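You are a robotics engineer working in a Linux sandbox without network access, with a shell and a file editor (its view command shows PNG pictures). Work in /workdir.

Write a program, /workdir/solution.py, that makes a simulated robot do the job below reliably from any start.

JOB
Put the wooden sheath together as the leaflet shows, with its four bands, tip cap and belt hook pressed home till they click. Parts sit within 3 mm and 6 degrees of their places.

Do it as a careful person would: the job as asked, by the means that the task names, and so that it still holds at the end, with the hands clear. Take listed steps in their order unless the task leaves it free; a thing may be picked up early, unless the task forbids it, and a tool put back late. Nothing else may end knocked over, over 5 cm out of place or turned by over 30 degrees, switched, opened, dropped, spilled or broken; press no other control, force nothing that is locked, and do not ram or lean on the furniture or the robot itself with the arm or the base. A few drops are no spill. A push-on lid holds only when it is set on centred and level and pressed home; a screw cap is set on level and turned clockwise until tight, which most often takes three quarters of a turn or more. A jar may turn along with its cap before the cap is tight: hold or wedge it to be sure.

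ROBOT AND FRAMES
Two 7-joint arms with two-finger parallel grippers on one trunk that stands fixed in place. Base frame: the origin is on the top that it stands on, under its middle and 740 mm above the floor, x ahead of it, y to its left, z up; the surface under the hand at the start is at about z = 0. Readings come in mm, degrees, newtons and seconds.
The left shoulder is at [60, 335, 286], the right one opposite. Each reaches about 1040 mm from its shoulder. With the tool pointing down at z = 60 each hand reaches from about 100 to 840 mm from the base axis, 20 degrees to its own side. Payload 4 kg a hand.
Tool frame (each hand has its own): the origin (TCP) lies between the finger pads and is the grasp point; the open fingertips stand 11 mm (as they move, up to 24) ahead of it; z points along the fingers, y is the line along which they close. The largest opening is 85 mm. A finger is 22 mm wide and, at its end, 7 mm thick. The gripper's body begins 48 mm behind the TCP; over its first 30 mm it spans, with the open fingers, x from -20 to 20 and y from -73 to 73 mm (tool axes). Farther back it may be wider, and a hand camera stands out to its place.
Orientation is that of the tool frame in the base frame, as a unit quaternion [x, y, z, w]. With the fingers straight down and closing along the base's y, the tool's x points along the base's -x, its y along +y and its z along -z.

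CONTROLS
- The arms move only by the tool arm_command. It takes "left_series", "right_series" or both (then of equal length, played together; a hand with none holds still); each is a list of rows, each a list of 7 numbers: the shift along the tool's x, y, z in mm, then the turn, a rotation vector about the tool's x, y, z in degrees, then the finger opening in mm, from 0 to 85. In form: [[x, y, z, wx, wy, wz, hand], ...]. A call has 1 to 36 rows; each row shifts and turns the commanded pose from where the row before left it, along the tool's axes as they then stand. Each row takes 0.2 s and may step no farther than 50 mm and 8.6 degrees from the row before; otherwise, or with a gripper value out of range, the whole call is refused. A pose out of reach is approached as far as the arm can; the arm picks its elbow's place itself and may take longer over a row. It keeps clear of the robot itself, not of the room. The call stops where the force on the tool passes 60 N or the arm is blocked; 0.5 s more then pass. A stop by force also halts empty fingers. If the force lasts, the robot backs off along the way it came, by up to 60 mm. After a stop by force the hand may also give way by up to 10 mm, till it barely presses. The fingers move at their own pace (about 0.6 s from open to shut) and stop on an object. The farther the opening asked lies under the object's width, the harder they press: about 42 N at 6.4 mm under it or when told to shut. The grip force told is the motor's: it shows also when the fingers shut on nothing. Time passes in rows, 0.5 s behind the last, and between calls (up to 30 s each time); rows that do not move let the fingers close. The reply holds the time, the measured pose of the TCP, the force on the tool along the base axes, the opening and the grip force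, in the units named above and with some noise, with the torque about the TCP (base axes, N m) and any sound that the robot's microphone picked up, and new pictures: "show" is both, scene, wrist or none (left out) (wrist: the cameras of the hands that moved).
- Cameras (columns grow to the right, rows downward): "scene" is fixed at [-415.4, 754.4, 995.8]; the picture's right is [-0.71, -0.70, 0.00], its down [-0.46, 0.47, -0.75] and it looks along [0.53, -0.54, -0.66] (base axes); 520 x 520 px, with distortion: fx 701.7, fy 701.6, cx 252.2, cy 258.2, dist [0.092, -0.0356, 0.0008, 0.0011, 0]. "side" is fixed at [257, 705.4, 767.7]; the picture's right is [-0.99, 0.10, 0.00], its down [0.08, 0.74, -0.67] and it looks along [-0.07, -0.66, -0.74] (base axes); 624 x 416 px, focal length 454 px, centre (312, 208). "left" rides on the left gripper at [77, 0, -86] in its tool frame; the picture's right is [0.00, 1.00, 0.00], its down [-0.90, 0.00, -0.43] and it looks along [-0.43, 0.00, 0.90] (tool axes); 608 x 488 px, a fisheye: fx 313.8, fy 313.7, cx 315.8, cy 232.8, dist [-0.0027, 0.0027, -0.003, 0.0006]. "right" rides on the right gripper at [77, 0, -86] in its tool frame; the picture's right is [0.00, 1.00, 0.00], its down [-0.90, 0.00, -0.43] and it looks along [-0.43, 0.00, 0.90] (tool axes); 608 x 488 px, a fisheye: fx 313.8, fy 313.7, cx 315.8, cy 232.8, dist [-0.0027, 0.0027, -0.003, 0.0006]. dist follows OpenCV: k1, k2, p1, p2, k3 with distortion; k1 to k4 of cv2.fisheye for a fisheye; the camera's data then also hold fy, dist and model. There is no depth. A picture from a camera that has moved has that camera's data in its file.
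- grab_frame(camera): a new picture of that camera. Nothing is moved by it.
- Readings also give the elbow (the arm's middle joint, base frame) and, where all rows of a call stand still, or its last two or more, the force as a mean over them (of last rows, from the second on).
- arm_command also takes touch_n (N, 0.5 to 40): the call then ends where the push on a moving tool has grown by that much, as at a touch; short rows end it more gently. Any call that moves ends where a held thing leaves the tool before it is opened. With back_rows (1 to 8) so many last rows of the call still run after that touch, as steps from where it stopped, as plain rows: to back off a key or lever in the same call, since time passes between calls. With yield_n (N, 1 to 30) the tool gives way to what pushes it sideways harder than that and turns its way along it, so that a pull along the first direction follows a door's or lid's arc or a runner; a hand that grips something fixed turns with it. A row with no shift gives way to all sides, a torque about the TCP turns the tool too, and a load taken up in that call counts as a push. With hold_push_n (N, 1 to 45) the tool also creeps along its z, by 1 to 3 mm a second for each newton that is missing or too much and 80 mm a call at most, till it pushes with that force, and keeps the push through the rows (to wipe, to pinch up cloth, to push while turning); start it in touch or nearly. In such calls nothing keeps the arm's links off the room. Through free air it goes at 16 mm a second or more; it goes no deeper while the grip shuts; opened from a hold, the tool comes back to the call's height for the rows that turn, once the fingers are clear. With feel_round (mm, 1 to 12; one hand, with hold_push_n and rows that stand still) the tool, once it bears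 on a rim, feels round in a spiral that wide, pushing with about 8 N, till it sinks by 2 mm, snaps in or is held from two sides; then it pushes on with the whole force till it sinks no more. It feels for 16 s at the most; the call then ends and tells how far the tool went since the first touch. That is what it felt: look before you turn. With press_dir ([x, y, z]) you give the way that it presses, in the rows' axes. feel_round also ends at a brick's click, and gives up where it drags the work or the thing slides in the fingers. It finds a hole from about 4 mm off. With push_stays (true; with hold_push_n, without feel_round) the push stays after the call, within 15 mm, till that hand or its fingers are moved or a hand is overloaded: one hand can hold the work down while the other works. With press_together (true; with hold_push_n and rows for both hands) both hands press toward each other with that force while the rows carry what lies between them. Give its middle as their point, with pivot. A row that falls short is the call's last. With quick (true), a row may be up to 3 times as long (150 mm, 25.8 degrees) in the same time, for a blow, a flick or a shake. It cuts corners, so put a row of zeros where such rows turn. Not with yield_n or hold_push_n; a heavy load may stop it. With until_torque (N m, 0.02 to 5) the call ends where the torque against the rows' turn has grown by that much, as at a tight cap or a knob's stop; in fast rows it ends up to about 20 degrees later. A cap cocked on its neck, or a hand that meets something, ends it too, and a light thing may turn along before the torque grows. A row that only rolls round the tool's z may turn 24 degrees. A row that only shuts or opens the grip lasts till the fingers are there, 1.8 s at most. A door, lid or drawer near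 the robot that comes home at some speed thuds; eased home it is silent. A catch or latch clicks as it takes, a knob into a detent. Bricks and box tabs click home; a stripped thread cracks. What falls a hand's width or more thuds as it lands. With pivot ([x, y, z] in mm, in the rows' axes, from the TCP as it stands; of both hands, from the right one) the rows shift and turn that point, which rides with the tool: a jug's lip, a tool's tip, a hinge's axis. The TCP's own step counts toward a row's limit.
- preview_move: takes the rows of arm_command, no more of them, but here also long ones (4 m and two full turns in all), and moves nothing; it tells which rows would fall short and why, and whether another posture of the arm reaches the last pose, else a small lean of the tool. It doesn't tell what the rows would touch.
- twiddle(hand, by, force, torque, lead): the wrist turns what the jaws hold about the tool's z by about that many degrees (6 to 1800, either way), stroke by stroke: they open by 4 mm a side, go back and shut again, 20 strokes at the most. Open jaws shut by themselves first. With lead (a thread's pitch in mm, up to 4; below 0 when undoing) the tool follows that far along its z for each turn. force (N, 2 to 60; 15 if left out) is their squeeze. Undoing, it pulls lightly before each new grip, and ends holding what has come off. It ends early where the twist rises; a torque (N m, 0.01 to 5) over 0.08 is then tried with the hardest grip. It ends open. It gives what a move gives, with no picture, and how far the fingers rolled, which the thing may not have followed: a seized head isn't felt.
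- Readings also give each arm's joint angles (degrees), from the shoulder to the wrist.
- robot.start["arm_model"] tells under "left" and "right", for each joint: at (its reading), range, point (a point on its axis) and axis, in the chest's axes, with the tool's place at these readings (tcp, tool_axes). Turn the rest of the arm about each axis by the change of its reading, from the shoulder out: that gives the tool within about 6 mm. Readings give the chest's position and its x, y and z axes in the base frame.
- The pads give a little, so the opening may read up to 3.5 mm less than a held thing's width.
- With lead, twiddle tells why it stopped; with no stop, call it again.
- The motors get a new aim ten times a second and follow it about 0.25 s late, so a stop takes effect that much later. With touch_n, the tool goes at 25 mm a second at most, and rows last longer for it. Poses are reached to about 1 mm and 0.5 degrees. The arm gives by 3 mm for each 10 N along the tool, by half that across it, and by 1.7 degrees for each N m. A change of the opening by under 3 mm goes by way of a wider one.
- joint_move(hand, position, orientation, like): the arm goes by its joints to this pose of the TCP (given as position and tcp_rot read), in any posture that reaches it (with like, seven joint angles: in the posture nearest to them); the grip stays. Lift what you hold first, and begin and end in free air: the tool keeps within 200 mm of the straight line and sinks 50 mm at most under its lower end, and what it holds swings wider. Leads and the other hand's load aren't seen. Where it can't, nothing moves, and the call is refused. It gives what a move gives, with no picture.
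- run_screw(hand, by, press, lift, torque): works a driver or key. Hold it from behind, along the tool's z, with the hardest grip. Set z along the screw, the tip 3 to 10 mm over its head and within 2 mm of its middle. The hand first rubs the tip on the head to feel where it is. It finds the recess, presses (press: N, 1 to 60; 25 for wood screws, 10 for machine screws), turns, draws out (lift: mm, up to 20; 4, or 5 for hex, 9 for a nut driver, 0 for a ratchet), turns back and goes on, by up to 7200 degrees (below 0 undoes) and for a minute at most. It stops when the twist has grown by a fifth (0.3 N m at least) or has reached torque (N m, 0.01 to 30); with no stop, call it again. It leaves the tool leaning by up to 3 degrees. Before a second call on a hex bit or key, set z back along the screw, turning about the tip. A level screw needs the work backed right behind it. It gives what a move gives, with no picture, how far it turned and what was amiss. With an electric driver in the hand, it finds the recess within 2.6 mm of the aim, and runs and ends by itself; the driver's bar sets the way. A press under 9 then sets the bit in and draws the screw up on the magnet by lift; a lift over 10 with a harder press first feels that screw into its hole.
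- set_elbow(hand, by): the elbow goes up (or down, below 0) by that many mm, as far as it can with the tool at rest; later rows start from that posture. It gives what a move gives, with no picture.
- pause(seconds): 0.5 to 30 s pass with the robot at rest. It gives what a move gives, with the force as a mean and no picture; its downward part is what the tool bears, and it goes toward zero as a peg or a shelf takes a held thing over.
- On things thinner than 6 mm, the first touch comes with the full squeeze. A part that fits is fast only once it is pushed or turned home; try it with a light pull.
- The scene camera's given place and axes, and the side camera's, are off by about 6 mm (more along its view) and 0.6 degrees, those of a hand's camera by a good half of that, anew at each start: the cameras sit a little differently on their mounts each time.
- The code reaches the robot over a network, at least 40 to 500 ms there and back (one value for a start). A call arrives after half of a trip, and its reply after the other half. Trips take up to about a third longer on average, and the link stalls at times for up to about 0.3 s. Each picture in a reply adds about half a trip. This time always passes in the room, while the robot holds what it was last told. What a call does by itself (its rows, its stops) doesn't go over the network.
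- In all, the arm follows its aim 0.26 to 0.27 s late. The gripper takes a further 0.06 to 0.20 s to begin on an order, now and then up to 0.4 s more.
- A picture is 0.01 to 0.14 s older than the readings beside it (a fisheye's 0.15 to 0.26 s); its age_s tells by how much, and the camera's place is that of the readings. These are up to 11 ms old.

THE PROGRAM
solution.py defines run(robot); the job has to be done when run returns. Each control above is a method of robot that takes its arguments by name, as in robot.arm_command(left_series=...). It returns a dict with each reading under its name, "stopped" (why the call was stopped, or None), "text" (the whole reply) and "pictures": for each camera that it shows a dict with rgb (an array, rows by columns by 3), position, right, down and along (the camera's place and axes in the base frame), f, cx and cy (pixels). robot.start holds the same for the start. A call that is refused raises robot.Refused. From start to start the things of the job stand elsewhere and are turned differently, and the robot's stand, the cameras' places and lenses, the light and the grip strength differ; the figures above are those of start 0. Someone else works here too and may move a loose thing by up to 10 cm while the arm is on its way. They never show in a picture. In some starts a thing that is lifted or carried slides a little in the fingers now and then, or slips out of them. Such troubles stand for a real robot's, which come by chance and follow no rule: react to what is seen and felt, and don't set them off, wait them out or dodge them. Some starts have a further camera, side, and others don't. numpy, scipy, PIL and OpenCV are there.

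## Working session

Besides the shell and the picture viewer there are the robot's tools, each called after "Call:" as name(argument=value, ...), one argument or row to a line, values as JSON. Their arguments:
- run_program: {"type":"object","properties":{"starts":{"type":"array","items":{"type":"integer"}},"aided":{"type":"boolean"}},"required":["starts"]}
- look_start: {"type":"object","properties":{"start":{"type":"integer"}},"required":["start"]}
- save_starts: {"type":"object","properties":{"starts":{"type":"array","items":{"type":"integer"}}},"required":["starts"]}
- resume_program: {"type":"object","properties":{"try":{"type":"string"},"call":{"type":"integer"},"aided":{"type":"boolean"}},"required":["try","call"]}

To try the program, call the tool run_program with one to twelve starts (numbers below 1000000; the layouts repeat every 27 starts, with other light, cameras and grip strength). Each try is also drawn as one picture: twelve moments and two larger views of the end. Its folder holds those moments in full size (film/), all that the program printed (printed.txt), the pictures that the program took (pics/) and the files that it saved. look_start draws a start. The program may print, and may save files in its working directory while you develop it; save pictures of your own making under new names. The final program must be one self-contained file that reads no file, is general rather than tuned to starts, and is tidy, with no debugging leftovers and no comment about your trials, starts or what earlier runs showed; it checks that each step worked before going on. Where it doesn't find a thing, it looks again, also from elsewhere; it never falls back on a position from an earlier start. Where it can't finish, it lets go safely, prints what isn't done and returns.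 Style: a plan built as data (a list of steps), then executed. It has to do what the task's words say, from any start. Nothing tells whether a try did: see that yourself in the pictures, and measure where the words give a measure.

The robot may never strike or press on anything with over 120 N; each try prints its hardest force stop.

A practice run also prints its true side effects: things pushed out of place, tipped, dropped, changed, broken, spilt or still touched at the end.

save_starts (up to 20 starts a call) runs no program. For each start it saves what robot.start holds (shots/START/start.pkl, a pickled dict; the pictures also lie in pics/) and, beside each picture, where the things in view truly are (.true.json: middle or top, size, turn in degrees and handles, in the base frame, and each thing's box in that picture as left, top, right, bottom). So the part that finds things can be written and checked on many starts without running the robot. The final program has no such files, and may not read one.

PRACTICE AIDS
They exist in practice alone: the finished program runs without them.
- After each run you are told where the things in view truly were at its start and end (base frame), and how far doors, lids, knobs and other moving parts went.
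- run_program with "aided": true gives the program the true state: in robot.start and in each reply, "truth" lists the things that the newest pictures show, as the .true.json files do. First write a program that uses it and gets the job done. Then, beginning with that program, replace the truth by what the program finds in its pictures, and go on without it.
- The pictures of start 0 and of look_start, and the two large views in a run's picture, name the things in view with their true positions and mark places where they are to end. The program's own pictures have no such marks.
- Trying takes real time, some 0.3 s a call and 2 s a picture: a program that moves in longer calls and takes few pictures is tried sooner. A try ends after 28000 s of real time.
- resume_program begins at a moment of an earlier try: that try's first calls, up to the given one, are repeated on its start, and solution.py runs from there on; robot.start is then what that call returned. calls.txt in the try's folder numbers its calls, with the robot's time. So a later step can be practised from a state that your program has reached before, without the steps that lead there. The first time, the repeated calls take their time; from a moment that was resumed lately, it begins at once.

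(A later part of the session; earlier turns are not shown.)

```bash
cd /workdir && cat src/50_arms.py src/55_holds.py
```

```text
# ---------------------------------------------------------------- the arms and the room they have

UPPER_ARM, FOREARM, LINK_RADIUS = 421.0, 314.0, 55.0
SPAN = 256.0, 718.0         # how near to the shoulder and how far from it the wrist can be
TWIST_LIMIT = 152.0         # of the two rolling wrist joints together
WIDE_OPEN = 85.0


def tips_ahead(opening):
    """How far the fingertips stand ahead of the TCP."""
    return np.sqrt(3600 - (opening / 2 - 5) ** 2) - 35.9


def grip_pose(point, yaw, lean, width, across=0.0):
    """The tool pose that brings the fingertips' edge, at across mm along the tool's x, to a point."""
    return shift(*point) @ pointing(yaw, lean) @ shift(-across, 0, -tips_ahead(width))


def finger_boxes(opening):
    tip, half = tips_ahead(opening), opening / 2
    one = [((-11, half, tip - 38), (11, half + 7, tip)),
           ((-11, half, tip - 44), (11, half + 13, tip - 6)),
           ((-15, half - 2, tip - 55), (15, half + 31, tip - 40))]
    return one + [((a[0], -b[1], a[2]), (b[0], -a[1], b[2])) for a, b in one]


def body_boxes(opening):
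    half = 62 + 11 * opening / WIDE_OPEN
    return [((-20, -half, -95), (20, half, -48)), ((-56, -20, -122), (-30, 20, -84)),
            ((37, -14, -130), (98, 14, -84)), ((30, -47, -170), (81, 47, -142)),
            ((-37, -37, -240), (37, 37, -100)), ((-48, -48, -355), (48, 48, -240))]


@functools.lru_cache(None)
def hand_skin(opening, closing_to):
    """Points on the fingers, all the way as they close, and points on the rest of the hand."""
    sweep = np.linspace(opening, closing_to, int(np.ceil(abs(opening - closing_to) / 24)) + 1)
    fingers = np.vstack([box_skin(*box, 7.5) for width in sweep for box in finger_boxes(width)])
    fingers = fingers[np.argsort(-fingers[:, 2])]
    fingers = fingers[np.unique((fingers / 3).round(), axis=0, return_index=True)[1]]
    body = np.vstack([box_skin(*box, 20 if box[0][2] > -150 else 40) for box in body_boxes(opening)])
    return fingers, body


def shoulder_of(side):
    return np.array([60.0, 335.0 * side, 286.0])


def elbow_of(side, tools, swivel):
    """Where the elbow is when it is swung outward by swivel degrees from its highest place."""
    line = wrist_of(tools) - shoulder_of(side)
    span, way = norm(line)[..., None], unit(line)
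    level = unit(np.cross(UP, way))
    out = np.cross(way, level) * np.cos(np.radians(swivel)) + side * level * np.sin(np.radians(swivel))
    along = (UPPER_ARM ** 2 - FOREARM ** 2 + span ** 2) / (2 * span)
    return shoulder_of(side) + way * along + out * np.sqrt(np.maximum(UPPER_ARM ** 2 - along ** 2, 0))


def posture(side, tools):
    """The wrist's distance from the shoulder, its bend and its twist."""
    wrist, ahead = wrist_of(tools), tools[..., :3, 2]
    forearm = unit(wrist - elbow_of(side, tools, 0))
    level = unit(np.cross(UP, wrist - shoulder_of(side)))
    carried = level - (dot(level, ahead) / (1 + dot(forearm, ahead)))[..., None] * (forearm + ahead)
    twist = np.arctan2(dot(carried, tools[..., :3, 0]), -dot(carried, tools[..., :3, 1]))
    bend = np.arccos(np.clip(dot(forearm, ahead), -1, 1))
    return norm(wrist - shoulder_of(side)), np.degrees(bend), np.degrees(twist)


def upper_arm_rise(side, tools):
    """The upper arm's angle above the level; near 90 the shoulder's joints line up and the elbow swings about."""
    line, upper = wrist_of(tools) - shoulder_of(side), elbow_of(side, tools, 0) - shoulder_of(side)
    return np.degrees(np.arctan2(upper[..., 2], dot(upper[..., :2], unit(line[..., :2]))))


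def strain(side, tools):
    """Near 0 where the arm is at ease, growing toward its limits."""
    span, bend, twist = posture(side, tools)
    return (np.maximum(0, SPAN[0] + 40 - span) / 40 + np.maximum(0, span - SPAN[1] + 40) / 40
            + np.maximum(0, 20 - bend) / 20 + (twist / TWIST_LIMIT) ** 4)


def own_stand():
    """The post in the robot's middle and the two arms' columns."""
    post = [prism(circle(50), 0, 50), corners((-110, -30, 0), (70, 30, 110)), prism(circle(22) - (3, 0), 0, 220), prism(circle(30) - (45, 0), 0, 900)]
    return post + [prism(circle(52) + (60, 335 * side), 0, 360) for side in (1, -1)]


class Room:
    """The heights of all that stands on the table, and the wall behind it."""

    CORNER, SIZE, MARGINS = np.array([-250.0, -750.0]), 1500, (1.5, 8.0)

    def __init__(self, solids, wall):
        self.wall_normal, self.wall_distance = wall
        self.heights = np.zeros((2, self.SIZE, self.SIZE), np.float32)
        for solid in sorted(solids + own_stand(), key=lambda s: s[:, 2].max()):
            for heights, margin in zip(self.heights, self.MARGINS):
                grown = (solid[:, None, :2] + circle(margin, 8)).reshape(-1, 2) - self.CORNER
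                outline = cv2.convexHull((grown[:, ::-1] * 8).round().astype(np.int32))
                cv2.fillConvexPoly(heights, outline, float(solid[:, 2].max()), shift=3)

    def gap(self, points, wide=True):
        """How far each set of points stays above everything."""
        cells = np.clip(points[..., :2] - self.CORNER + 0.5, 0, self.SIZE - 1).astype(np.int32)
        return (points[..., 2] - self.heights[int(wide)][cells[..., 0], cells[..., 1]]).min(-1)

    def wall_gap(self, points):
        return self.wall_distance - points @ self.wall_normal

    def in_reach(self, side, tools):
        span, bend, twist = posture(side, tools)
        return ((span > SPAN[0]) & (span < SPAN[1]) & (bend < 108) & (np.abs(twist) < TWIST_LIMIT)
                & (upper_arm_rise(side, tools) < 78) & (self.wall_gap(elbow_of(side, tools, 22)) > LINK_RADIUS))

    def hand_gaps(self, tools, opening, closing_to):
        """The fingers' height above things with the narrow and the wide margin, and the body's."""
        fingers, body = (placed(tools, skin) for skin in hand_skin(round(opening), round(closing_to)))
        free = np.minimum(self.wall_gap(body).min(-1), self.wall_gap(fingers).min(-1)) > 15
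        return self.gap(fingers, wide=False), self.gap(fingers), np.where(free, self.gap(body), -1.0)


def link_line(a, b, count=8):
    return a[..., None, :] + (b - a)[..., None, :] * np.linspace(0, 1, count)[:, None]


class Arm:
    """Another arm as an obstacle."""

    def __init__(self, side, tool, opening, elbow=None):
        elbow = elbow_of(side, tool, 15) if elbow is None else elbow
        self.hand = cKDTree(placed(tool, np.vstack(hand_skin(round(opening), round(opening)))))
        self.links = cKDTree(np.vstack([link_line(shoulder_of(side), elbow, 16), link_line(elbow, wrist_of(tool), 12)]))

    def gap(self, side, tools, opening):
        """How near an arm with these tool poses comes to this one."""
        def nearest(tree, points):
            return np.minimum(tree.query(points, distance_upper_bound=200)[0].min(-1), 200)

        fingers, body = hand_skin(round(opening), round(opening))
        skin = placed(tools, np.vstack([fingers[::6], body[::2]]))
        elbows = elbow_of(side, tools, 15)
        links = np.concatenate([link_line(shoulder_of(side), elbows), link_line(elbows, wrist_of(tools))], -2)
        return np.min([nearest(self.hand, skin), nearest(self.links, skin) - LINK_RADIUS,
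                       nearest(self.hand, links) - LINK_RADIUS, nearest(self.links, links) - 2 * LINK_RADIUS], 0)


def sketch_ways(side, start, goal):
    """Ways from one tool pose to another, as stances: up, across and down. The lowest and straightest come first."""
    first, last = to_stance(start), to_stance(goal)
    short = wrap(last[3] - first[3])
    chance = np.random.default_rng(0)
    detours = [None, (400, 60 * side, 0.5), (420, 260 * side, 0.5), (540, 0, 0.5), (330, -100 * side, 0.5)]
    detours += [(chance.uniform(200, 600), side * chance.uniform(-200, 450), chance.uniform()) for _ in range(25)]
    for detour in detours:
        for level, swing in itertools.product((0, 75, 110, 160, 230, 310, 380), (short, short - 360 * np.sign(short))):
            end = np.r_[last[:3], first[3] + swing, last[4:]]
            across = [np.r_[s[:2], max(s[2], level), s[3:]] for s in (first, end)]
            if detour:
                part_way = across[0] + (across[1] - across[0]) * detour[2]
                across.insert(1, np.r_[detour[:2], part_way[2:4], 0, 0])
            if level == 0 or level > min(first[2], last[2]):
                yield [first, *across, end]


def free_ways(room, other, side, start, goal, opening, load=None, headroom=18.0):
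    """Those of the ways on which the arm stays in its range and clear of everything."""
    at_start, at_goal = other.gap(side, np.array([start, goal]), opening)
    arm_gap = min(at_start - 4, max(at_goal - 4, 4), 25)
    for way in sketch_ways(side, start, goal):
        whole = np.vstack([[start], blend(way, 25, 8)])
        span, bend, twist = posture(side, whole)
        elbow_gap, rise = room.wall_gap(elbow_of(side, whole, 22)), upper_arm_rise(side, whole)
        limits = [(np.abs(twist), TWIST_LIMIT + 8), (-span, 4 - SPAN[0]), (span, SPAN[1] + 4), (bend, 112),
                  (-elbow_gap, -LINK_RADIUS), (rise, 83)]
        if np.abs(np.diff(twist)).max() > 90 or any(value.max() > max(limit, value[0] + 3) for value, limit in limits):
            continue
        high = blend([way[1], *way[1:-1]], 14, 5)
        _, fingers, body = room.hand_gaps(high, opening, opening)
        if fingers.min() < headroom or body.min() < headroom / 2:
            continue
        if load is not None and room.gap(placed(high, load)).min() < headroom / 2:
            continue
        if other.gap(side, whole, opening).min() > arm_gap:
            yield way


# ---------------------------------------------------------------- driving the robot

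class Hand:
    """One hand: its readings, its moves and its pictures."""

    def __init__(self, rig, name, side):
        self.rig, self.name, self.side = rig, name, side
        self.opening = WIDE_OPEN
        self.mount = inverse(self.tool) @ View(rig.reply["pictures"][name]).pose      # the camera in the tool's frame
        self.load = None                        # the thing in the fingers
        self.grasp, self.gripped = None, 0.0    # how they took it, and how wide it was then

    def reading(self, what):
        return np.array(self.rig.reply[f"{self.name}_{what}"], float)

    @property
    def tool(self):
        pose = shift(*self.reading("position"))
        pose[:3, :3] = Rotation.from_quat(self.reading("tcp_rot")).as_matrix()
        return pose

    pose = tool

    @property
    def width(self):
        return float(self.reading("gripper_width"))

    @property
    def other(self):
        return next(hand for hand in self.rig.hands if hand is not self)

    def has_load(self):
        return self.load is not None and self.width > self.gripped - 2.5

    def as_obstacle(self):
        return Arm(self.side, self.tool, self.width, self.reading("elbow"))

    def rows(self, tools):
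        steps = inverse(np.vstack([[self.tool], tools[:-1]])) @ tools
        return [[*map(float, to_six(step)), float(self.opening)] for step in steps]

    def line_to(self, goal, step=25.0):
        first, last = to_stance(self.tool), to_stance(goal)
        last[3] = first[3] + wrap(last[3] - first[3])
        return blend([first, last], step, 6)

    def move(self, goal, step=25.0, **how):
        """Go straight to a tool pose; tells whether the move was stopped."""
        return self.rig.play({self: self.line_to(goal, step)}, **how)

    def rise(self, by, step=25.0, **how):
        return self.move(shift(z=by) @ self.tool, step, **how)

    def settle(self, goal, within=0.4, step=25.0):
        """Go to a tool pose and take out what is left of the error; the arm's joints stick a little, so it may take some goes."""
        aim = goal
        for attempt in range(8):
            if self.move(aim, step, still=1):
                raise Trouble(f"the {self.name} hand was stopped")
            error = to_six(inverse(self.tool) @ goal)
            if norm(error[:3] * (1, 1, 0.6)) < within + 0.07 * attempt and norm(error[3:]) < 0.6:
                return
            aim = self.tool @ from_six(0.7 * error)
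        if norm(error[:3]) > 2.5:
            raise Trouble(f"the {self.name} hand fell short of its aim")

    def ease(self):
        """Give way to what pushes on the hand, till hardly any force is left."""
        self.move(self.tool, still=2)
        for _ in range(4):
            force = self.reading("mean force")
            if norm(force) < 1.6:
                return
            self.move(shift(*0.6 * force) @ self.tool, 1.0, still=3)

    def grip(self, opening):
        self.opening = opening
        self.rig.play({self: self.tool[None]}, still=3)

    def can_follow(self, way):
        tools = blend(way, 60, 20)
        tools = tools[np.unique(np.linspace(0, len(tools) - 1, 36).round().astype(int))]
        return "fall short" not in self.rig.robot.preview_move(**{f"{self.name}_series": self.rows(tools)})["text"]

    def follow(self, way, room):
        """Drive along a way, in legs between which the elbow is kept up and off the wall; tells if it arrived."""
        tools = blend(way, 28 if self.load else 45, 8)
        leg = 6 if room.wall_gap(shoulder_of(self.side)) < 250 else 14
        for i in range(0, len(tools), leg):
            if self.rig.play({self: tools[i:i + leg]}, still=int(i + leg >= len(tools))):
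                raise Trouble(f"the {self.name} arm was stopped on its way")
            self.tuck_elbow(room)
            if norm(self.tool[:3, 3] - tools[i:i + leg][-1, :3, 3]) > 8:
                return False
        return True

    def tuck_elbow(self, room):
        elbow = self.reading("elbow")
        below = elbow_of(self.side, self.tool, 0)[2] - elbow[2]
        if below > (10 if room.wall_gap(elbow) < LINK_RADIUS + 70 else 40):
            self.rig.take(self.rig.robot.set_elbow(hand=self.name, by=float(below)))

    def picture(self):
        return View(self.rig.robot.grab_frame(camera=self.name)["pictures"][self.name], self)


class Rig:
    """The robot: both hands, its newest readings and what it has heard."""

    def __init__(self, robot):
        self.robot, self.reply, self.heard = robot, robot.start, []
        self.hands = Hand(self, "left", 1), Hand(self, "right", -1)

    def take(self, reply):
        self.reply = reply
        for line in re.findall(r"heard:(.*)", reply["text"]):
            self.heard += re.findall(r"[a-z]+", line)
        return reply["stopped"]

    def play(self, ways, still=0, **how):
        """Move hands through tool poses, together; tells why they were stopped, if they were."""
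        series = {f"{hand.name}_series": hand.rows(tools) + [[0.0] * 6 + [float(hand.opening)]] * still
                  for hand, tools in ways.items()}
        for i in range(0, max(map(len, series.values())), 36):
            stopped = self.take(self.robot.arm_command(**{k: rows[i:i + 36] for k, rows in series.items()}, **how))
            if stopped:
                return stopped
        return None
# ---------------------------------------------------------------- ways to hold each part

@dataclass(eq=False)
class Hold:
    """Where the tool is in a part's frame, how wide the part is there, and how much less good this is than the best."""
    pose: np.ndarray
    width: float
    cost: float = 0.0


def low_corner(x, z, yaw, lean, width):
    """The tool pose whose fingertips have their lower corner at this x and z."""
    return grip_pose((x, 0, z), yaw, lean, width, 11 * np.sign(lean))


def centred(x, z, yaw, lean, width):
    """The tool pose whose fingertips have their middle at this x, and their lower corner at this z."""
    return grip_pose((x, 0, z + 11 * abs(np.sin(np.radians(lean)))), yaw, lean, width)


def upright_holds(places, bottom, width):
    """Holds across y from above, for some places along x; width tells how wide the part is at each."""
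    return [Hold(centred(x + np.cos(np.radians(yaw)) * lean / 10, bottom, yaw, lean, width(x)), width(x), abs(lean) / 30 + abs(x - places[0]) / 60)
            for x in places for yaw in (0, 180) for lean in (0, -15, 15, -30, 30)]


def tumbling_holds(frame, half_x, half_z, width):
    """Holds across a box's y, slanted so that it can be taken lying on one side and put down on the next."""
    holds = []
    for quarter, yaw in itertools.product(range(4), (0, 180)):
        long, high = (half_z, half_x) if quarter % 2 else (half_x, half_z)
        inward = (long - 1.5 - 22 * np.cos(np.radians(32))) * np.cos(np.radians(yaw))
        holds.append(Hold(frame @ turn(y=90 * quarter) @ low_corner(inward, 1.5 - high, yaw, 32, width), width, 1.5))
    return holds


def brass_holds(middle, length, width, height):
    """The first hold is the one for threading: the hand leans toward the sheath's tip, with its camera underneath."""
    frame = shift(middle)
    return ([Hold(frame @ centred(min(3, 15 - middle), 2.2 - height / 2, 180, WORK_LEAN, width), width)]
            + upright_holds([middle], 3 - height / 2, lambda x: width)
            + tumbling_holds(frame, length / 2, height / 2, width)[:4]
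            + tumbling_holds(frame @ turn(x=90), length / 2, width / 2, height)[:4])


def wood_width(x):
    return 2 * half_width(x)


WORK_LEAN = 25.0
HOLDS = {
    PEG: [Hold(grip_pose((0, 0, 1.5), 0, 0, 6, 6.5), 6)]
         + [Hold(low_corner(-np.sign(lean) * inward, 0.6, 0, lean, 6), 6, abs(lean) / 25 + 0.5 * (lean < 0))
            for size, inward in ((15, 4.0), (30, 2.5)) for lean in (size, -size)]
         + [Hold(turn(y=-90) @ low_corner(4.6, -2.4, 0, -60, 6), 6, 1.0), Hold(turn(y=-90) @ centred(5, -2.3, 0, 0, 6), 6, 0.5)],
    BACK: upright_holds([150, 118], 1.5, wood_width),
    FRONT: upright_holds([150, 118, 180], 3.0, wood_width),
    SHEATH: upright_holds([115, 166], 1.5, wood_width),
    CAP: brass_holds(17.5, 35, 36, 25),
    HOOK: upright_holds([0], 2.0, lambda x: 18) + tumbling_holds(shift(8.2, 0, 4.4) @ turn(z=90), 8.8, 13, 49.6),
    **{band: brass_holds(0, 15, *size) for band, size in zip(BANDS, [(58, 32), (53, 30), (48, 28), (43, 26.5)])},
}
```

```bash
cd /workdir && cat src/60_bench.py src/65_survey.py
```

```text
# ---------------------------------------------------------------- the bench: what is where, and getting there

CAMERA_AT = np.array([77.0, 0.0, -86.0])                # in the tool's frame
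GAZE = np.array([-np.sin(0.27), 0.0, np.cos(0.27)])     # the middle of what the fingers leave free
YAWS = np.arange(-180, 180, 15.0)
HOVER = 45.0                                            # how far over a grasp the hand waits and looks


class Bench:
    """The robot at its table, and what it knows of the things there."""

    def __init__(self, robot):
        self.rig = Rig(robot)
        self.hands = self.rig.hands
        self.active = self.hands[0]
        self.body, self.front, self.hook = Thing(BACK), Thing(FRONT), Thing(HOOK)
        self.pegs = [Thing(PEG) for _ in HOLES]
        self.brass = [Thing(shape) for shape in (*BANDS, CAP)]
        self.leaflet, self.plate = Thing(LEAFLET), Thing(PLATE)
        self.things = [self.body, self.front, self.hook, *self.pegs, *self.brass, self.plate]
        self.wall, self.parks, self.parked_arms = None, {}, {}
        self.setbacks = []          # hands and tool poses that led to trouble
        self.surveyed = self.stand_chosen = self.inspected = False

    def known(self, without=None):
        """The things whose place is known, less one thing or hand and all that moves with it."""
        gone = [without or self] + [thing for thing in self.things if thing.lost]
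        return [thing for thing in self.things if not any(map(thing.moves_with, gone))]

    def room(self, without=None):
        solids = [solid for thing in self.known(without) for solid in thing.solids()]
        return Room(solids + [placed(self.leaflet.pose, solid) for solid in LEAFLET_SOLIDS], self.wall)

    def note_leaflet(self, pose):
        """The leaflet stands before the wall, which runs along the table; the hands wait clear of both."""
        self.leaflet.pose = pose
        normal = turn(z=90 * round(heading(pose) / 90))[:3, 1]
        self.wall = normal, max((placed(pose, LEAFLET_SOLIDS[0]) @ normal).max(), 410.0)
        room = self.room()
        for hand in self.hands:
            wrists = [(490, 420, 0), (450, 540, 0), (470, 150, -60), (460, 110, -60), (440, 60, -60)]
            tools = np.array([shift(x, y * hand.side, 655) @ pointing(180, lean) @ shift(z=WRIST_TO_TCP) for x, y, lean in wrists])
            free = room.in_reach(hand.side, tools) & (room.hand_gaps(tools, WIDE_OPEN, WIDE_OPEN)[2] > 0)
            self.parks[hand] = tools[free.argmax()]
            self.parked_arms[hand] = Arm(hand.side, self.parks[hand], WIDE_OPEN)

    def travel(self, hand, goal):
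        """Bring a hand to a tool pose through free air; tells whether there was a way."""
        room, opening = self.room(hand), hand.width if hand.load else max(hand.width, hand.opening)
        load = [placed(inverse(hand.tool) @ thing.pose, thing.shape.skin) for thing in self.known() if thing.moves_with(hand)]
        ways = free_ways(room, hand.other.as_obstacle(), hand.side, hand.tool, goal, opening, np.vstack(load) if load else None)
        for way in itertools.islice(ways, 0, 18, 3):
            if hand.can_follow(way):
                return hand.follow(way, room)
        return False

    def park(self, hand):
        if norm(hand.tool[:3, 3] - self.parks[hand][:3, 3]) < 20 or self.travel(hand, self.parks[hand]):
            return
        if not (self.travel(hand.other, self.parks[hand.other]) and self.travel(hand, self.parks[hand])):
            raise Trouble(f"the {hand.name} hand found no way to its waiting place")

    def go(self, hand, goal):
        """Travel with the other hand out of the way, unless it is at work too."""
        if not hand.other.load:
            self.park(hand.other)
        self.active = hand
        return self.travel(hand, goal)

    def hover(self, hand, tool):
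        """Bring a hand over a tool pose; where there is no way, that pose is avoided from then on."""
        if not self.go(hand, shift(z=HOVER) @ tool):
            self.setbacks.append((hand, tool))
            raise Trouble(f"the {hand.name} hand found no free way")

    def other_arm(self, hand):
        return hand.other.as_obstacle() if hand.other.load else self.parked_arms[hand.other]

    def look(self, target, distance, lean=-15.0, yaw=None, hands=None, headroom=40.0):
        """Take a picture of a point from about this distance, lean and yaw; None if no hand gets there."""
        room, options = self.room(), []
        stances = np.array(list(itertools.product(YAWS, (-45, -30, -15, 0, 15, 30))), float)
        tools = np.array([shift(*target) @ pointing(*stance) for stance in stances]) @ shift(*-(CAMERA_AT + distance * GAZE))
        sight = link_line(placed(tools, CAMERA_AT[None])[:, 0], target + (0, 0, 45), 20)
        for hand in hands or [hand for hand in self.hands if not hand.load]:
            cost = np.abs(stances[:, 1] - lean) / 15 + strain(hand.side, tools) + 1.2 * (hand is not self.active)
            if yaw is None:
                cost += np.abs(wrap(stances[:, 0] - to_stance(hand.tool)[3])) / 150
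            else:
                cost += np.abs(wrap(2 * (stances[:, 0] - yaw[0])) / 2 if yaw[1] else wrap(stances[:, 0] - yaw[0])) / 20
            good = np.flatnonzero(room.in_reach(hand.side, tools) & (room.gap(sight) > 0))
            options += [(cost[i], hand.side, i) for i in good]
        failures = 0
        for _, side, i in sorted(options):
            hand = self.hands[side < 0]
            _, fingers, body = room.hand_gaps(tools[i], WIDE_OPEN, WIDE_OPEN)
            if min(fingers, body) < 20 or tools[i, 2, 3] < headroom + 20 or self.other_arm(hand).gap(side, tools[i], WIDE_OPEN) < 35:
                continue
            if self.go(hand, tools[i]):
                return hand.picture()
            failures += 1
            if failures > 4:
                break
        return None
# ---------------------------------------------------------------- looking the table over

SURE = 0.53         # the least score at which a thing counts as recognised


def find_room(bench):
    """Find the leaflet, and with it the wall, before any wide move; if need be the hands rise and look round."""
    hands = {hand.name: hand for hand in bench.hands}
    views = [View(picture, hands.get(name)) for name, picture in bench.rig.robot.start["pictures"].items()]
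    rolls = {hand: min(-50, 50, key=lambda roll: abs(posture(hand.side, hand.tool @ turn(z=roll))[2])) for hand in bench.hands}
    for _ in range(5):
        pose = find_leaflet(views)
        if pose is not None:
            return bench.note_leaflet(pose)
        for hand in bench.hands:
            hand.rise(max(330 - hand.tool[2, 3], 0))
            hand.move(hand.tool @ turn(z=rolls[hand]), still=1)
            views.append(hand.picture())
    raise Trouble("the leaflet is not in sight")


def sweep(bench, spots, distance=380.0):
    views = [bench.look(np.array([x, y, 0.0]), distance) for x, y in spots]
    return [view for view in views if view]


def table_spots(bench):
    """Points to look at so that the whole table is seen, in a zigzag along the wall."""
    normal = bench.wall[0]
    if abs(normal[0]) > 0.5:
        return np.array([(x, y) for k, y in enumerate((400, 130, -130, -400)) for x in (380, 130)[::(-1) ** k]])
    return np.array([(x, normal[1] * y) for k, x in enumerate((130, 380, 630, 880)) for y in (60, -190)[::(-1) ** k]])


def calibrate_camera(bench, hand):
    normal = bench.wall[0]
    middle = np.array([330.0, -30 * hand.side, 0]) if abs(normal[0]) > 0.5 else np.array([420.0, -100 * normal[1], 0])
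    for spot in (middle, middle + (-70, 120 * hand.side, 0)):
        toward = np.degrees(np.arctan2(*(shoulder_of(hand.side) - spot)[1::-1]))
        stances = [(-110, -15, 230, (0, 70)), (-60, 15, 190, (-60, 0)), (0, -15, 190, (0, -90)),
                   (0, -15, 190, (0, 90)), (60, 15, 230, (60, 0)), (110, -15, 190, (0, -70))]
        views = [bench.look(spot + placed(turn(z=toward), (*aside, 0)), distance, lean, (toward + yaw, False), [hand])
                 for yaw, lean, distance, aside in stances]
        if calibrate(hand, [view for view in views if view], spot) >= 35:
            return


def missing(things):
    return [thing for thing in things if thing.lost]


def find_halves(bench, views):
    halves, wrong = [thing for thing in (bench.body, bench.front) if thing in bench.things], []
    for _ in range(3):
        guess = find_half(views, [bench.leaflet, *bench.known(), *wrong], 13 if bench.body.shape is BACK else 22) if missing(halves) else None
        view = guess is not None and bench.look(placed(guess, BACK.middle), 240, yaw=(heading(guess) + 90, True))
        if not view:
            return
        rated = []
        for half in halves:
            riders = [Thing(thing.shape, guess @ thing.seat) for thing in bench.things if thing.carrier is half]
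            pose, support = fit(half.shape, shift(z=rest_height(bench, half)) @ guess, [view], reaches=(12, 8, 5, 3, 2), others=riders)
            rated.append((support + 0.3 * pits_seen(view, half.shape, pose), support, half, pose))
        _, support, half, pose = max(rated, key=lambda entry: entry[0])
        if support > 0.6:
            half.pose = pose
        else:
            wrong.append(Thing(BACK, guess))


def rest_height(bench, thing):
    """How far the bands on a thing keep it off the table."""
    return 1.8 * any(band.carrier is thing for band in bench.brass)


def from_the_side(bench, view, score, pose):
    """Which way the hook points shows only from its side."""
    middle = placed(pose, HOOK.middle)
    side = bench.look(middle, 175, 30, (heading(pose) + 90, True))
    return recognise([side, view], HOOK, middle, 0.0, bench.known()) if side else (score, pose)


def visit(bench, views, spots, shapes, floor, count):
    """Look closely at spots till so many showed one of the shapes; for each of those, every shape's score and pose."""
    found, spots = [], [spot for spot in spots if bench.wall[1] - spot @ bench.wall[0] > 20][:count + 6]
    while spots and len(found) < count:
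        nearest = np.argmin([norm(spot - bench.active.tool[:3, 3]) for spot in spots[:count - len(found)]])
        spot = spots.pop(nearest)
        if any(norm(placed(results[0][1], shapes[0].middle) - spot) < 0.5 * np.ptp(shapes[0].points) for results in found):
            continue
        view = bench.look(spot, 175) or bench.look(spot, 260)
        if view:
            results = [recognise([view, *views], shape, spot, floor, bench.known()) for shape in shapes]
            if shapes == [HOOK] and results[0][0] > SURE - 0.15:
                results = [from_the_side(bench, view, *results[0])]
            if max(score for score, _ in results) > SURE:
                found.append(results)
    return found


def find_kind(bench, views, things, z, radius, floor=0.0):
    """Find those of some like-coloured things that are missing."""
    things = missing(things)
    if not things:
        return
    shapes, colour = list(dict.fromkeys(thing.shape for thing in things)), things[0].shape.colour
    masks = [thing for thing in bench.known() if thing.shape.colour == colour or (radius < 5 and not (floor and thing is bench.body))]
    spots = find_spots(views, colour, floor + z, radius, [bench.leaflet, *masks])
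    if floor:
        spots = [spot for spot in spots if BACK.crossed(placed(inverse(bench.body.pose), spot), placed(inverse(bench.body.pose), [spot - UP]))[0]]
    found = visit(bench, views, spots, shapes, floor, len(things))
    if not found:
        return
    results = [[result[shapes.index(thing.shape)] for result in found] for thing in things]
    scores = [[score + 0.3 * (thing.seat is not None and norm(thing.middle - placed(pose, thing.shape.middle)) < 5) for score, pose in row]
              for thing, row in zip(things, results)]
    for i, j in zip(*linear_sum_assignment(scores, maximize=True)):
        if results[i][j][0] > SURE - 0.08:
            things[i].carrier = None
            things[i].pose = results[i][j][1]


def take_stock(bench, views):
    """Find whichever of the missing things these views show."""
    find_halves(bench, views)
    if bench.plate.lost and (pose := find_plate(views, [bench.leaflet, *bench.known()])) is not None:
        bench.plate.pose = pose
    find_kind(bench, views, bench.brass, 14, 15)
    find_kind(bench, views, [bench.hook], 15, 10)
    pegs = [peg for peg in bench.pegs if peg in bench.things]
    if bench.body.shape is BACK and not bench.body.lost:
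        find_kind(bench, views, pegs, 8, 3.5, BACK_HEIGHT)
    find_kind(bench, views, pegs, 7, 3.5)


def survey(bench):
    """The first look at everything."""
    if bench.wall is None:
        find_room(bench)
    views = sweep(bench, table_spots(bench))
    for hand in sorted(bench.hands, key=lambda hand: hand is not bench.active):
        calibrate_camera(bench, hand)
    pose, support = fit(LEAFLET, bench.leaflet.pose, views, reaches=(8, 5, 3))
    if support > 0.3:
        bench.note_leaflet(pose)
    take_stock(bench, views)
    bench.surveyed = True


def locate(bench, *things):
    """Make sure of knowing where things are: look where a missing one last was, then all over from two sets of places."""
    for thing in things:
        rounds = [table_spots(bench), table_spots(bench) + (70, -90)]
        if thing.lost and thing.seat is not None:
            rounds.insert(0, thing.middle[:2] + [(45, 45), (-45, -45)])
        for spots in rounds:
            if thing.lost:
                take_stock(bench, sweep(bench, spots, 330.0 if len(spots) < 3 else 380.0))
        if thing.lost:
            raise Trouble(f"the {thing.shape.name} is nowhere to be seen")


def look_at_body(bench):
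    """A picture of the whole back or sheath from its side."""
    body = bench.body
    locate(bench, body)
    view = bench.look(body.middle, 220, yaw=(heading(body.pose) + 90, True))
    if not view:
        raise Trouble(f"no hand got a view of the {body.shape.name}")
    confirm(bench, body, view)
    return view


def confirm(bench, thing, view):
    """Refine where a thing lies from a close view; if it is not there, it counts as lost."""
    others = [other for other in bench.known() if other is not thing]
    pose, support = fit(thing.shape, thing.pose, [view], others=others)
    if support < 0.5:
        thing.lose()
        raise Trouble(f"the {thing.shape.name} is not where it was")
    thing.pose = pose
```

```bash
cd /workdir && cat src/70_handling.py src/75_joining.py
```

```text
# ---------------------------------------------------------------- taking things up and putting them down

@dataclass(eq=False)
class Grasp:
    """A hand with one of a thing's holds, where the thing has a certain pose."""
    hand: Hand
    hold: Hold
    pose: np.ndarray
    opening: float = WIDE_OPEN
    cost: float = 0.0

    @property
    def tool(self):
        return self.pose @ self.hold.pose


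def grasp_costs(bench, room, hand, tools, width):
    """What it costs to have a hand at each tool pose, round something so wide, and how far to open it there."""
    costs, openings = np.full(len(tools), np.inf), np.full(len(tools), width + 16)
    able = np.flatnonzero((tools[:, 2, 2] < -0.48) & (np.abs(tools[:, 2, 1]) < 0.05))
    able = able[room.in_reach(hand.side, tools[able]) & room.in_reach(hand.side, shift(z=HOVER) @ tools[able])]
    effort = strain(hand.side, tools[able]) + 0.3 * (hand is not bench.active)
    for other, tool in bench.setbacks:
        effort += 5 * (other is hand) * (norm(placed(tools[able], circle(60, 3) @ np.eye(2, 3)) - placed(tool, circle(60, 3) @ np.eye(2, 3))).max(-1) < 25)
    for slack, price in ((16, 0.0), (8, 1.0)) if len(able) else ():
        narrow, wide, body = room.hand_gaps(tools[able], width + slack, width)
        cost = np.where((narrow > 0.2) & (body > 2), effort + price + 1.5 * (wide < 0) + ramp(body, 20, 0), np.inf)
        better = cost < costs[able]
        costs[able[better]], openings[able[better]] = cost[better], width + slack
    return costs, openings


def grasp_table(bench, room, shape, poses):
    """The easiest grasp for each hand and hold (the rows) at each of some poses (the columns), with the other arm parked."""
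    turned, table = np.array(poses)[:, None] @ np.array(shape.twins), []
    for hand, hold in itertools.product(bench.hands, HOLDS[shape]):
        tools = (turned @ hold.pose).reshape(-1, 4, 4)
        costs, openings = grasp_costs(bench, room, hand, tools, hold.width)
        across = np.isfinite(costs) & (hand.side * wrist_of(tools)[:, 1] < 0)
        if across.any():
            gaps = bench.parked_arms[hand.other].gap(hand.side, shift(z=HOVER) @ tools[across], hold.width + 16)
            costs[across] += np.where(gaps > 10, 2 * ramp(gaps, 50, 10), np.inf)
        costs, openings = costs.reshape(turned.shape[:2]), openings.reshape(turned.shape[:2])
        table.append([Grasp(hand, hold, turned[i, j], openings[i, j], costs[i, j] + hold.cost / 2) for i, j in enumerate(costs.argmin(1))])
    return table


def costs_of(grasps):
    return np.vectorize(lambda grasp: grasp.cost, otypes=[float])(grasps)


def ends_at(bench, thing, goals):
    """For each hand and hold, the easiest grasp with which a thing can be left at one of some poses."""
    return [min(row, key=lambda grasp: grasp.cost) for row in grasp_table(bench, bench.room(thing), thing.shape, goals)]


def stations(room, shape, count=5):
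    """Poses on clear parts of the table's middle at which a thing may be put down for a while."""
    grid = table_grid((420, 0), 240, 30).reshape(-1, 3)
    clear = cv2.distanceTransform((room.heights[0] == 0).astype(np.uint8), cv2.DIST_L2, 3)[tuple((grid[:, :2] - room.CORNER).astype(int).T)]
    worth = np.minimum(clear, 70) - 0.08 * norm(grid - (380, 0, 0)) - 1000 * (room.wall_gap(grid) < 150)
    poses = []
    for _ in range(count):
        spot = grid[worth.argmax()]
        worth -= 500 * (norm(grid - spot) < 110)
        poses += [shift(*spot) @ turn(z=yaw) @ rest for rest in shape.rests for yaw in YAWS[::2]]
    poses = np.array(poses)
    return poses[room.gap(placed(poses, shape.skin)) > -0.5]


def plan_move(bench, thing, ends):
    """The grasp to take a thing with and the one to leave it with: one of its ends, or a station on the way there."""
    room = bench.room(thing)
    takes, puts = [row[0] for row in grasp_table(bench, room, thing.shape, [thing.pose])], list(ends)
    values = costs_of(ends)
    if (costs_of(takes) + values).min() > 7 and len(poses := stations(room, thing.shape)):
        table = grasp_table(bench, room, thing.shape, poses)
        costs = costs_of(table)
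        for _ in range(3):
            by_way_of = costs + (costs + values[:, None]).min(0) + 3
            for row in np.flatnonzero(by_way_of.min(1) < values):
                values[row], puts[row] = by_way_of[row].min(), table[row][by_way_of[row].argmin()]
    totals = costs_of(takes) + values
    if np.isinf(totals.min()):
        raise Trouble(f"no way was found to move the {thing.shape.name}")
    return takes[totals.argmin()], puts[totals.argmin()]


def close_on(bench, hand, thing, hold):
    """Come down on a thing from over it and grip it."""
    tool = thing.pose @ hold.pose
    if hand.move(shift(z=1.5) @ tool, 10, touch_n=5):
        bench.setbacks.append((hand, tool))
        raise Trouble(f"the fingers met something on their way to the {thing.shape.name}")
    hand.settle(tool, 0.7)
    hand.grip(0.0)
    if abs(hand.width - hold.width + 0.5) > 2.5:
        if not mix_up(bench, thing, hand.width - hold.width) and not thing.carrier:
            thing.lose()
        raise Trouble(f"the fingers hold {hand.width:.0f} mm of the {thing.shape.name}, not {hold.width:.0f}")


def mix_up(bench, thing, excess):
    """A band that is a size or two off in the fingers is another of the bands; tells whether the two were swapped."""
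    size = BANDS.index(thing.shape) - round(excess / 5) if thing.shape in BANDS else -1
    if not 0 <= size < len(BANDS) or thing.carrier or (other := bench.brass[size]).carrier or other is thing:
        return False
    thing.seat, thing.lost, other.seat, other.lost = other.seat, other.lost, thing.seat, thing.lost
    return True


def take(bench, thing, grasp):
    """Look at a thing from close over it and grip it; the fingers centre it."""
    hand, thing.pose = grasp.hand, grasp.pose
    hand.opening = grasp.opening
    bench.hover(hand, grasp.tool)
    confirm(bench, thing, hand.picture())
    moved = norm(thing.middle - placed(grasp.pose, thing.shape.middle))
    if moved > 10:
        raise Trouble(f"the {thing.shape.name} has shifted")
    if moved > 2:
        hand.move(shift(z=HOVER) @ thing.pose @ grasp.hold.pose)
    close_on(bench, hand, thing, grasp.hold)
    thing.ride(hand)
    thing.seat = from_six(to_six(thing.seat @ grasp.hold.pose) * (1, 0, 1, 0, 1, 0)) @ inverse(grasp.hold.pose)
    hand.load, hand.gripped, hand.grasp = thing, hand.width, grasp


def lift(hand, by):
    if hand.rise(min(by, 6.0), 3) or hand.rise(by - 6, 12, still=1) or not hand.has_load():
        raise Trouble(f"the {hand.load.shape.name} did not come up")


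def look_in_hand(bench, hand, views):
    """Find how a thing sits in the fingers, in which it may have slid or tipped."""
    thing = hand.load
    others = [other for other in bench.known() if other.carrier and other is not thing]
    pose, support = fit(thing.shape, thing.pose, views, (0.5, 0.03, 0.1, 0.03, 1.0, 0.1), others=others, axes=hand.tool)
    if not hand.has_load() or (support < 0.25 and thing.shape is not PEG):
        raise Trouble(f"the {thing.shape.name} does not sit in the fingers as it should")
    if support > 0.3:
        thing.pose = pose


def let_go(hand, opening, carrier=None):
    hand.grip(opening)
    thing, hand.load = hand.load, None
    thing.ride(carrier)


def put_down(bench, grasp):
    hand, thing, pose = grasp.hand, grasp.hand.load, grasp.pose.copy()
    if thing is bench.body:
        pose[2, 3] = rest_height(bench, thing)
    tool = pose @ inverse(thing.seat)
    bench.hover(hand, tool)
    if hand.move(shift(z=3) @ tool, 10, touch_n=4):
        raise Trouble(f"the {thing.shape.name} met something on its way down")
    hand.settle(shift(z=2.5) @ tool, 1.0)
    hand.move(shift(z=-1 if thing is bench.body else -0.3) @ tool, 0.7, touch_n=6 if thing.shape.colour == "wood" else 2)
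    let_go(hand, grasp.opening)
    thing.pose = pose
    hand.rise(HOVER, 12)


def fetch(bench, thing, ends):
    """Get a thing into a hand, held as one of its ends needs, which is given; on the way it may be put down and taken anew."""
    for _ in range(5):
        first, last = plan_move(bench, thing, ends)
        take(bench, thing, first)
        lift(first.hand, HOVER)
        if last in ends:
            return last
        put_down(bench, last)
    raise Trouble(f"the {thing.shape.name} could not be got into the right hold")
# ---------------------------------------------------------------- pegs, front and hook: what goes in from above

PEG_SEATS = [shift(x, y, 12) for x, y in HOLES]
FRONT_SEAT = shift(z=BACK_HEIGHT)
HOOK_SEAT = shift(SLOT_X, 0, BACK_HEIGHT + SLOT_Z)


def sink(bench, hand, seat, depth, force):
    """Lower the held part into its seat on the body; where it lands on a rim, try a little aside, and at last feel round."""
    tool = bench.body.pose @ seat @ inverse(hand.load.seat)

    def is_in():
        if not hand.has_load():
            raise Trouble(f"the {hand.load.shape.name} slipped out of the fingers")
        return hand.tool[2, 3] - tool[2, 3] < 2.5

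    if hand.move(shift(z=depth + 4) @ tool, 8, touch_n=4):
        raise Trouble(f"the {hand.load.shape.name} met something over its place")
    for aside in [(0, 0), *circle(1.0, 5)[[0, 2, 4, 1, 3]], (0, 0)]:
        hand.rise(max(tool[2, 3] + depth + 2 - hand.tool[2, 3], 0), 2)
        hand.settle(shift(*aside, depth + 2) @ tool, 0.35)
        hand.rise(-depth - 3, 1.5, touch_n=force / 2)
        if is_in():
            return
    down = [float(value) for value in -hand.tool[2, :3]]
    bench.rig.play({hand: hand.tool[None]}, still=2, hold_push_n=force, feel_round=4, press_dir=down)
    if not is_in():
        hand.rise(depth + 6, 5)
        raise Trouble(f"the {hand.load.shape.name} did not go in")


def bring_over(bench, thing, seats, aside=0.0):
    """Fetch a part, bring it over the easiest of some seats and look at it and the body from there; gives grasp and seat."""
    locate(bench, bench.body, thing)
    end = fetch(bench, thing, ends_at(bench, thing, [bench.body.pose @ seat for seat in seats]))
    on_body = inverse(bench.body.pose) @ end.pose
    tools = [bench.body.pose @ shift(y=side * aside) @ on_body @ inverse(thing.seat) for side in (1, -1)]
    if not aside or not bench.go(end.hand, shift(z=HOVER) @ tools[1]):
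        bench.hover(end.hand, tools[0])
    view = end.hand.picture()
    look_in_hand(bench, end.hand, [view])
    confirm(bench, bench.body, view)
    return end, on_body


def free_holes(bench):
    taken = [peg.seat[:3, 3] for peg in bench.pegs if peg.carrier is bench.body]
    return [seat for seat in PEG_SEATS if all(norm(seat[:3, 3] - place) > 5 for place in taken)]


def set_peg(bench):
    """Put one more peg in; those that stand about on the back come first."""
    peg = min((peg for peg in bench.pegs if peg.carrier is not bench.body), key=lambda peg: (peg.lost, peg.lost or -peg.middle[2]))
    end, seat = bring_over(bench, peg, free_holes(bench))
    sink(bench, end.hand, seat, 7, 8)
    let_go(end.hand, end.opening, bench.body)
    peg.seat = seat
    end.hand.rise(HOVER, 12)
    view = end.hand.picture()
    confirm(bench, bench.body, view)
    check_pegs(bench, [peg], view)


def check_pegs(bench, pegs, view):
    """Pegs that do not stand deep in their holes count as lost."""
    for peg in pegs:
        deep, high = (likeness(view, PEG, shift(z=z) @ peg.pose, 1)[0] for z in (0, 7))
        if deep < max(high, 0.35):
            peg.lose()
            raise Trouble("a peg does not stand in its hole")


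def set_front(bench):
    check_pegs(bench, bench.pegs, look_at_body(bench))
    end, seat = bring_over(bench, bench.front, [FRONT_SEAT], aside=65)
    end.hand.move(shift(z=HOVER) @ bench.body.pose @ seat @ inverse(bench.front.seat), 15)
    sink(bench, end.hand, seat, 9, 8)
    let_go(end.hand, end.opening, bench.body)
    end.hand.rise(HOVER, 12)
    bench.body.shape = SHEATH
    bench.things = [thing for thing in bench.things if thing.carrier is not bench.body]
    confirm(bench, bench.body, end.hand.picture())


def press_down(bench, hand, force):
    """Press down gently with up to this force and ease off again; tells whether something clicked."""
    heard = len(bench.rig.heard)
    hand.rise(-12, 0.7, touch_n=force)
    hand.rise(max(hand.reading("force")[2], 0) / 3, 0.7)
    return "snap" in bench.rig.heard[heard:]


def set_hook(bench):
    end, seat = bring_over(bench, bench.hook, [HOOK_SEAT])
    hand, heard = end.hand, len(bench.rig.heard)
    sink(bench, hand, seat, 9, 8)
    bench.hook.home = "snap" in bench.rig.heard[heard:] or press_down(bench, hand, 10)
    let_go(hand, end.opening, bench.body)
    bench.hook.seat = seat
    hand.rise(HOVER, 12)


def press_hook(bench):
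    """Press on the hook's back with the shut fingers."""
    look_over(bench)
    hook, room = bench.hook, bench.room()
    if hook.carrier is not bench.body:
        return
    tools = np.array([grip_pose(placed(hook.pose, (0, 0, 19)), yaw, lean, 0) for yaw in YAWS for lean in (0, -15, 15)])
    costs = np.array([grasp_costs(bench, room, hand, tools, 0)[0] + 3 * (1 + tools[:, 2, 2]) for hand in bench.hands])
    side, i = np.unravel_index(costs.argmin(), costs.shape)
    hand = bench.hands[side]
    hand.opening = 0.0
    bench.hover(hand, tools[i])
    confirm(bench, bench.body, hand.picture())
    hand.settle(shift(z=2) @ tools[i], 0.7, 10)
    press_down(bench, hand, 20)
    hook.home = True
    hand.rise(HOVER, 12)
```

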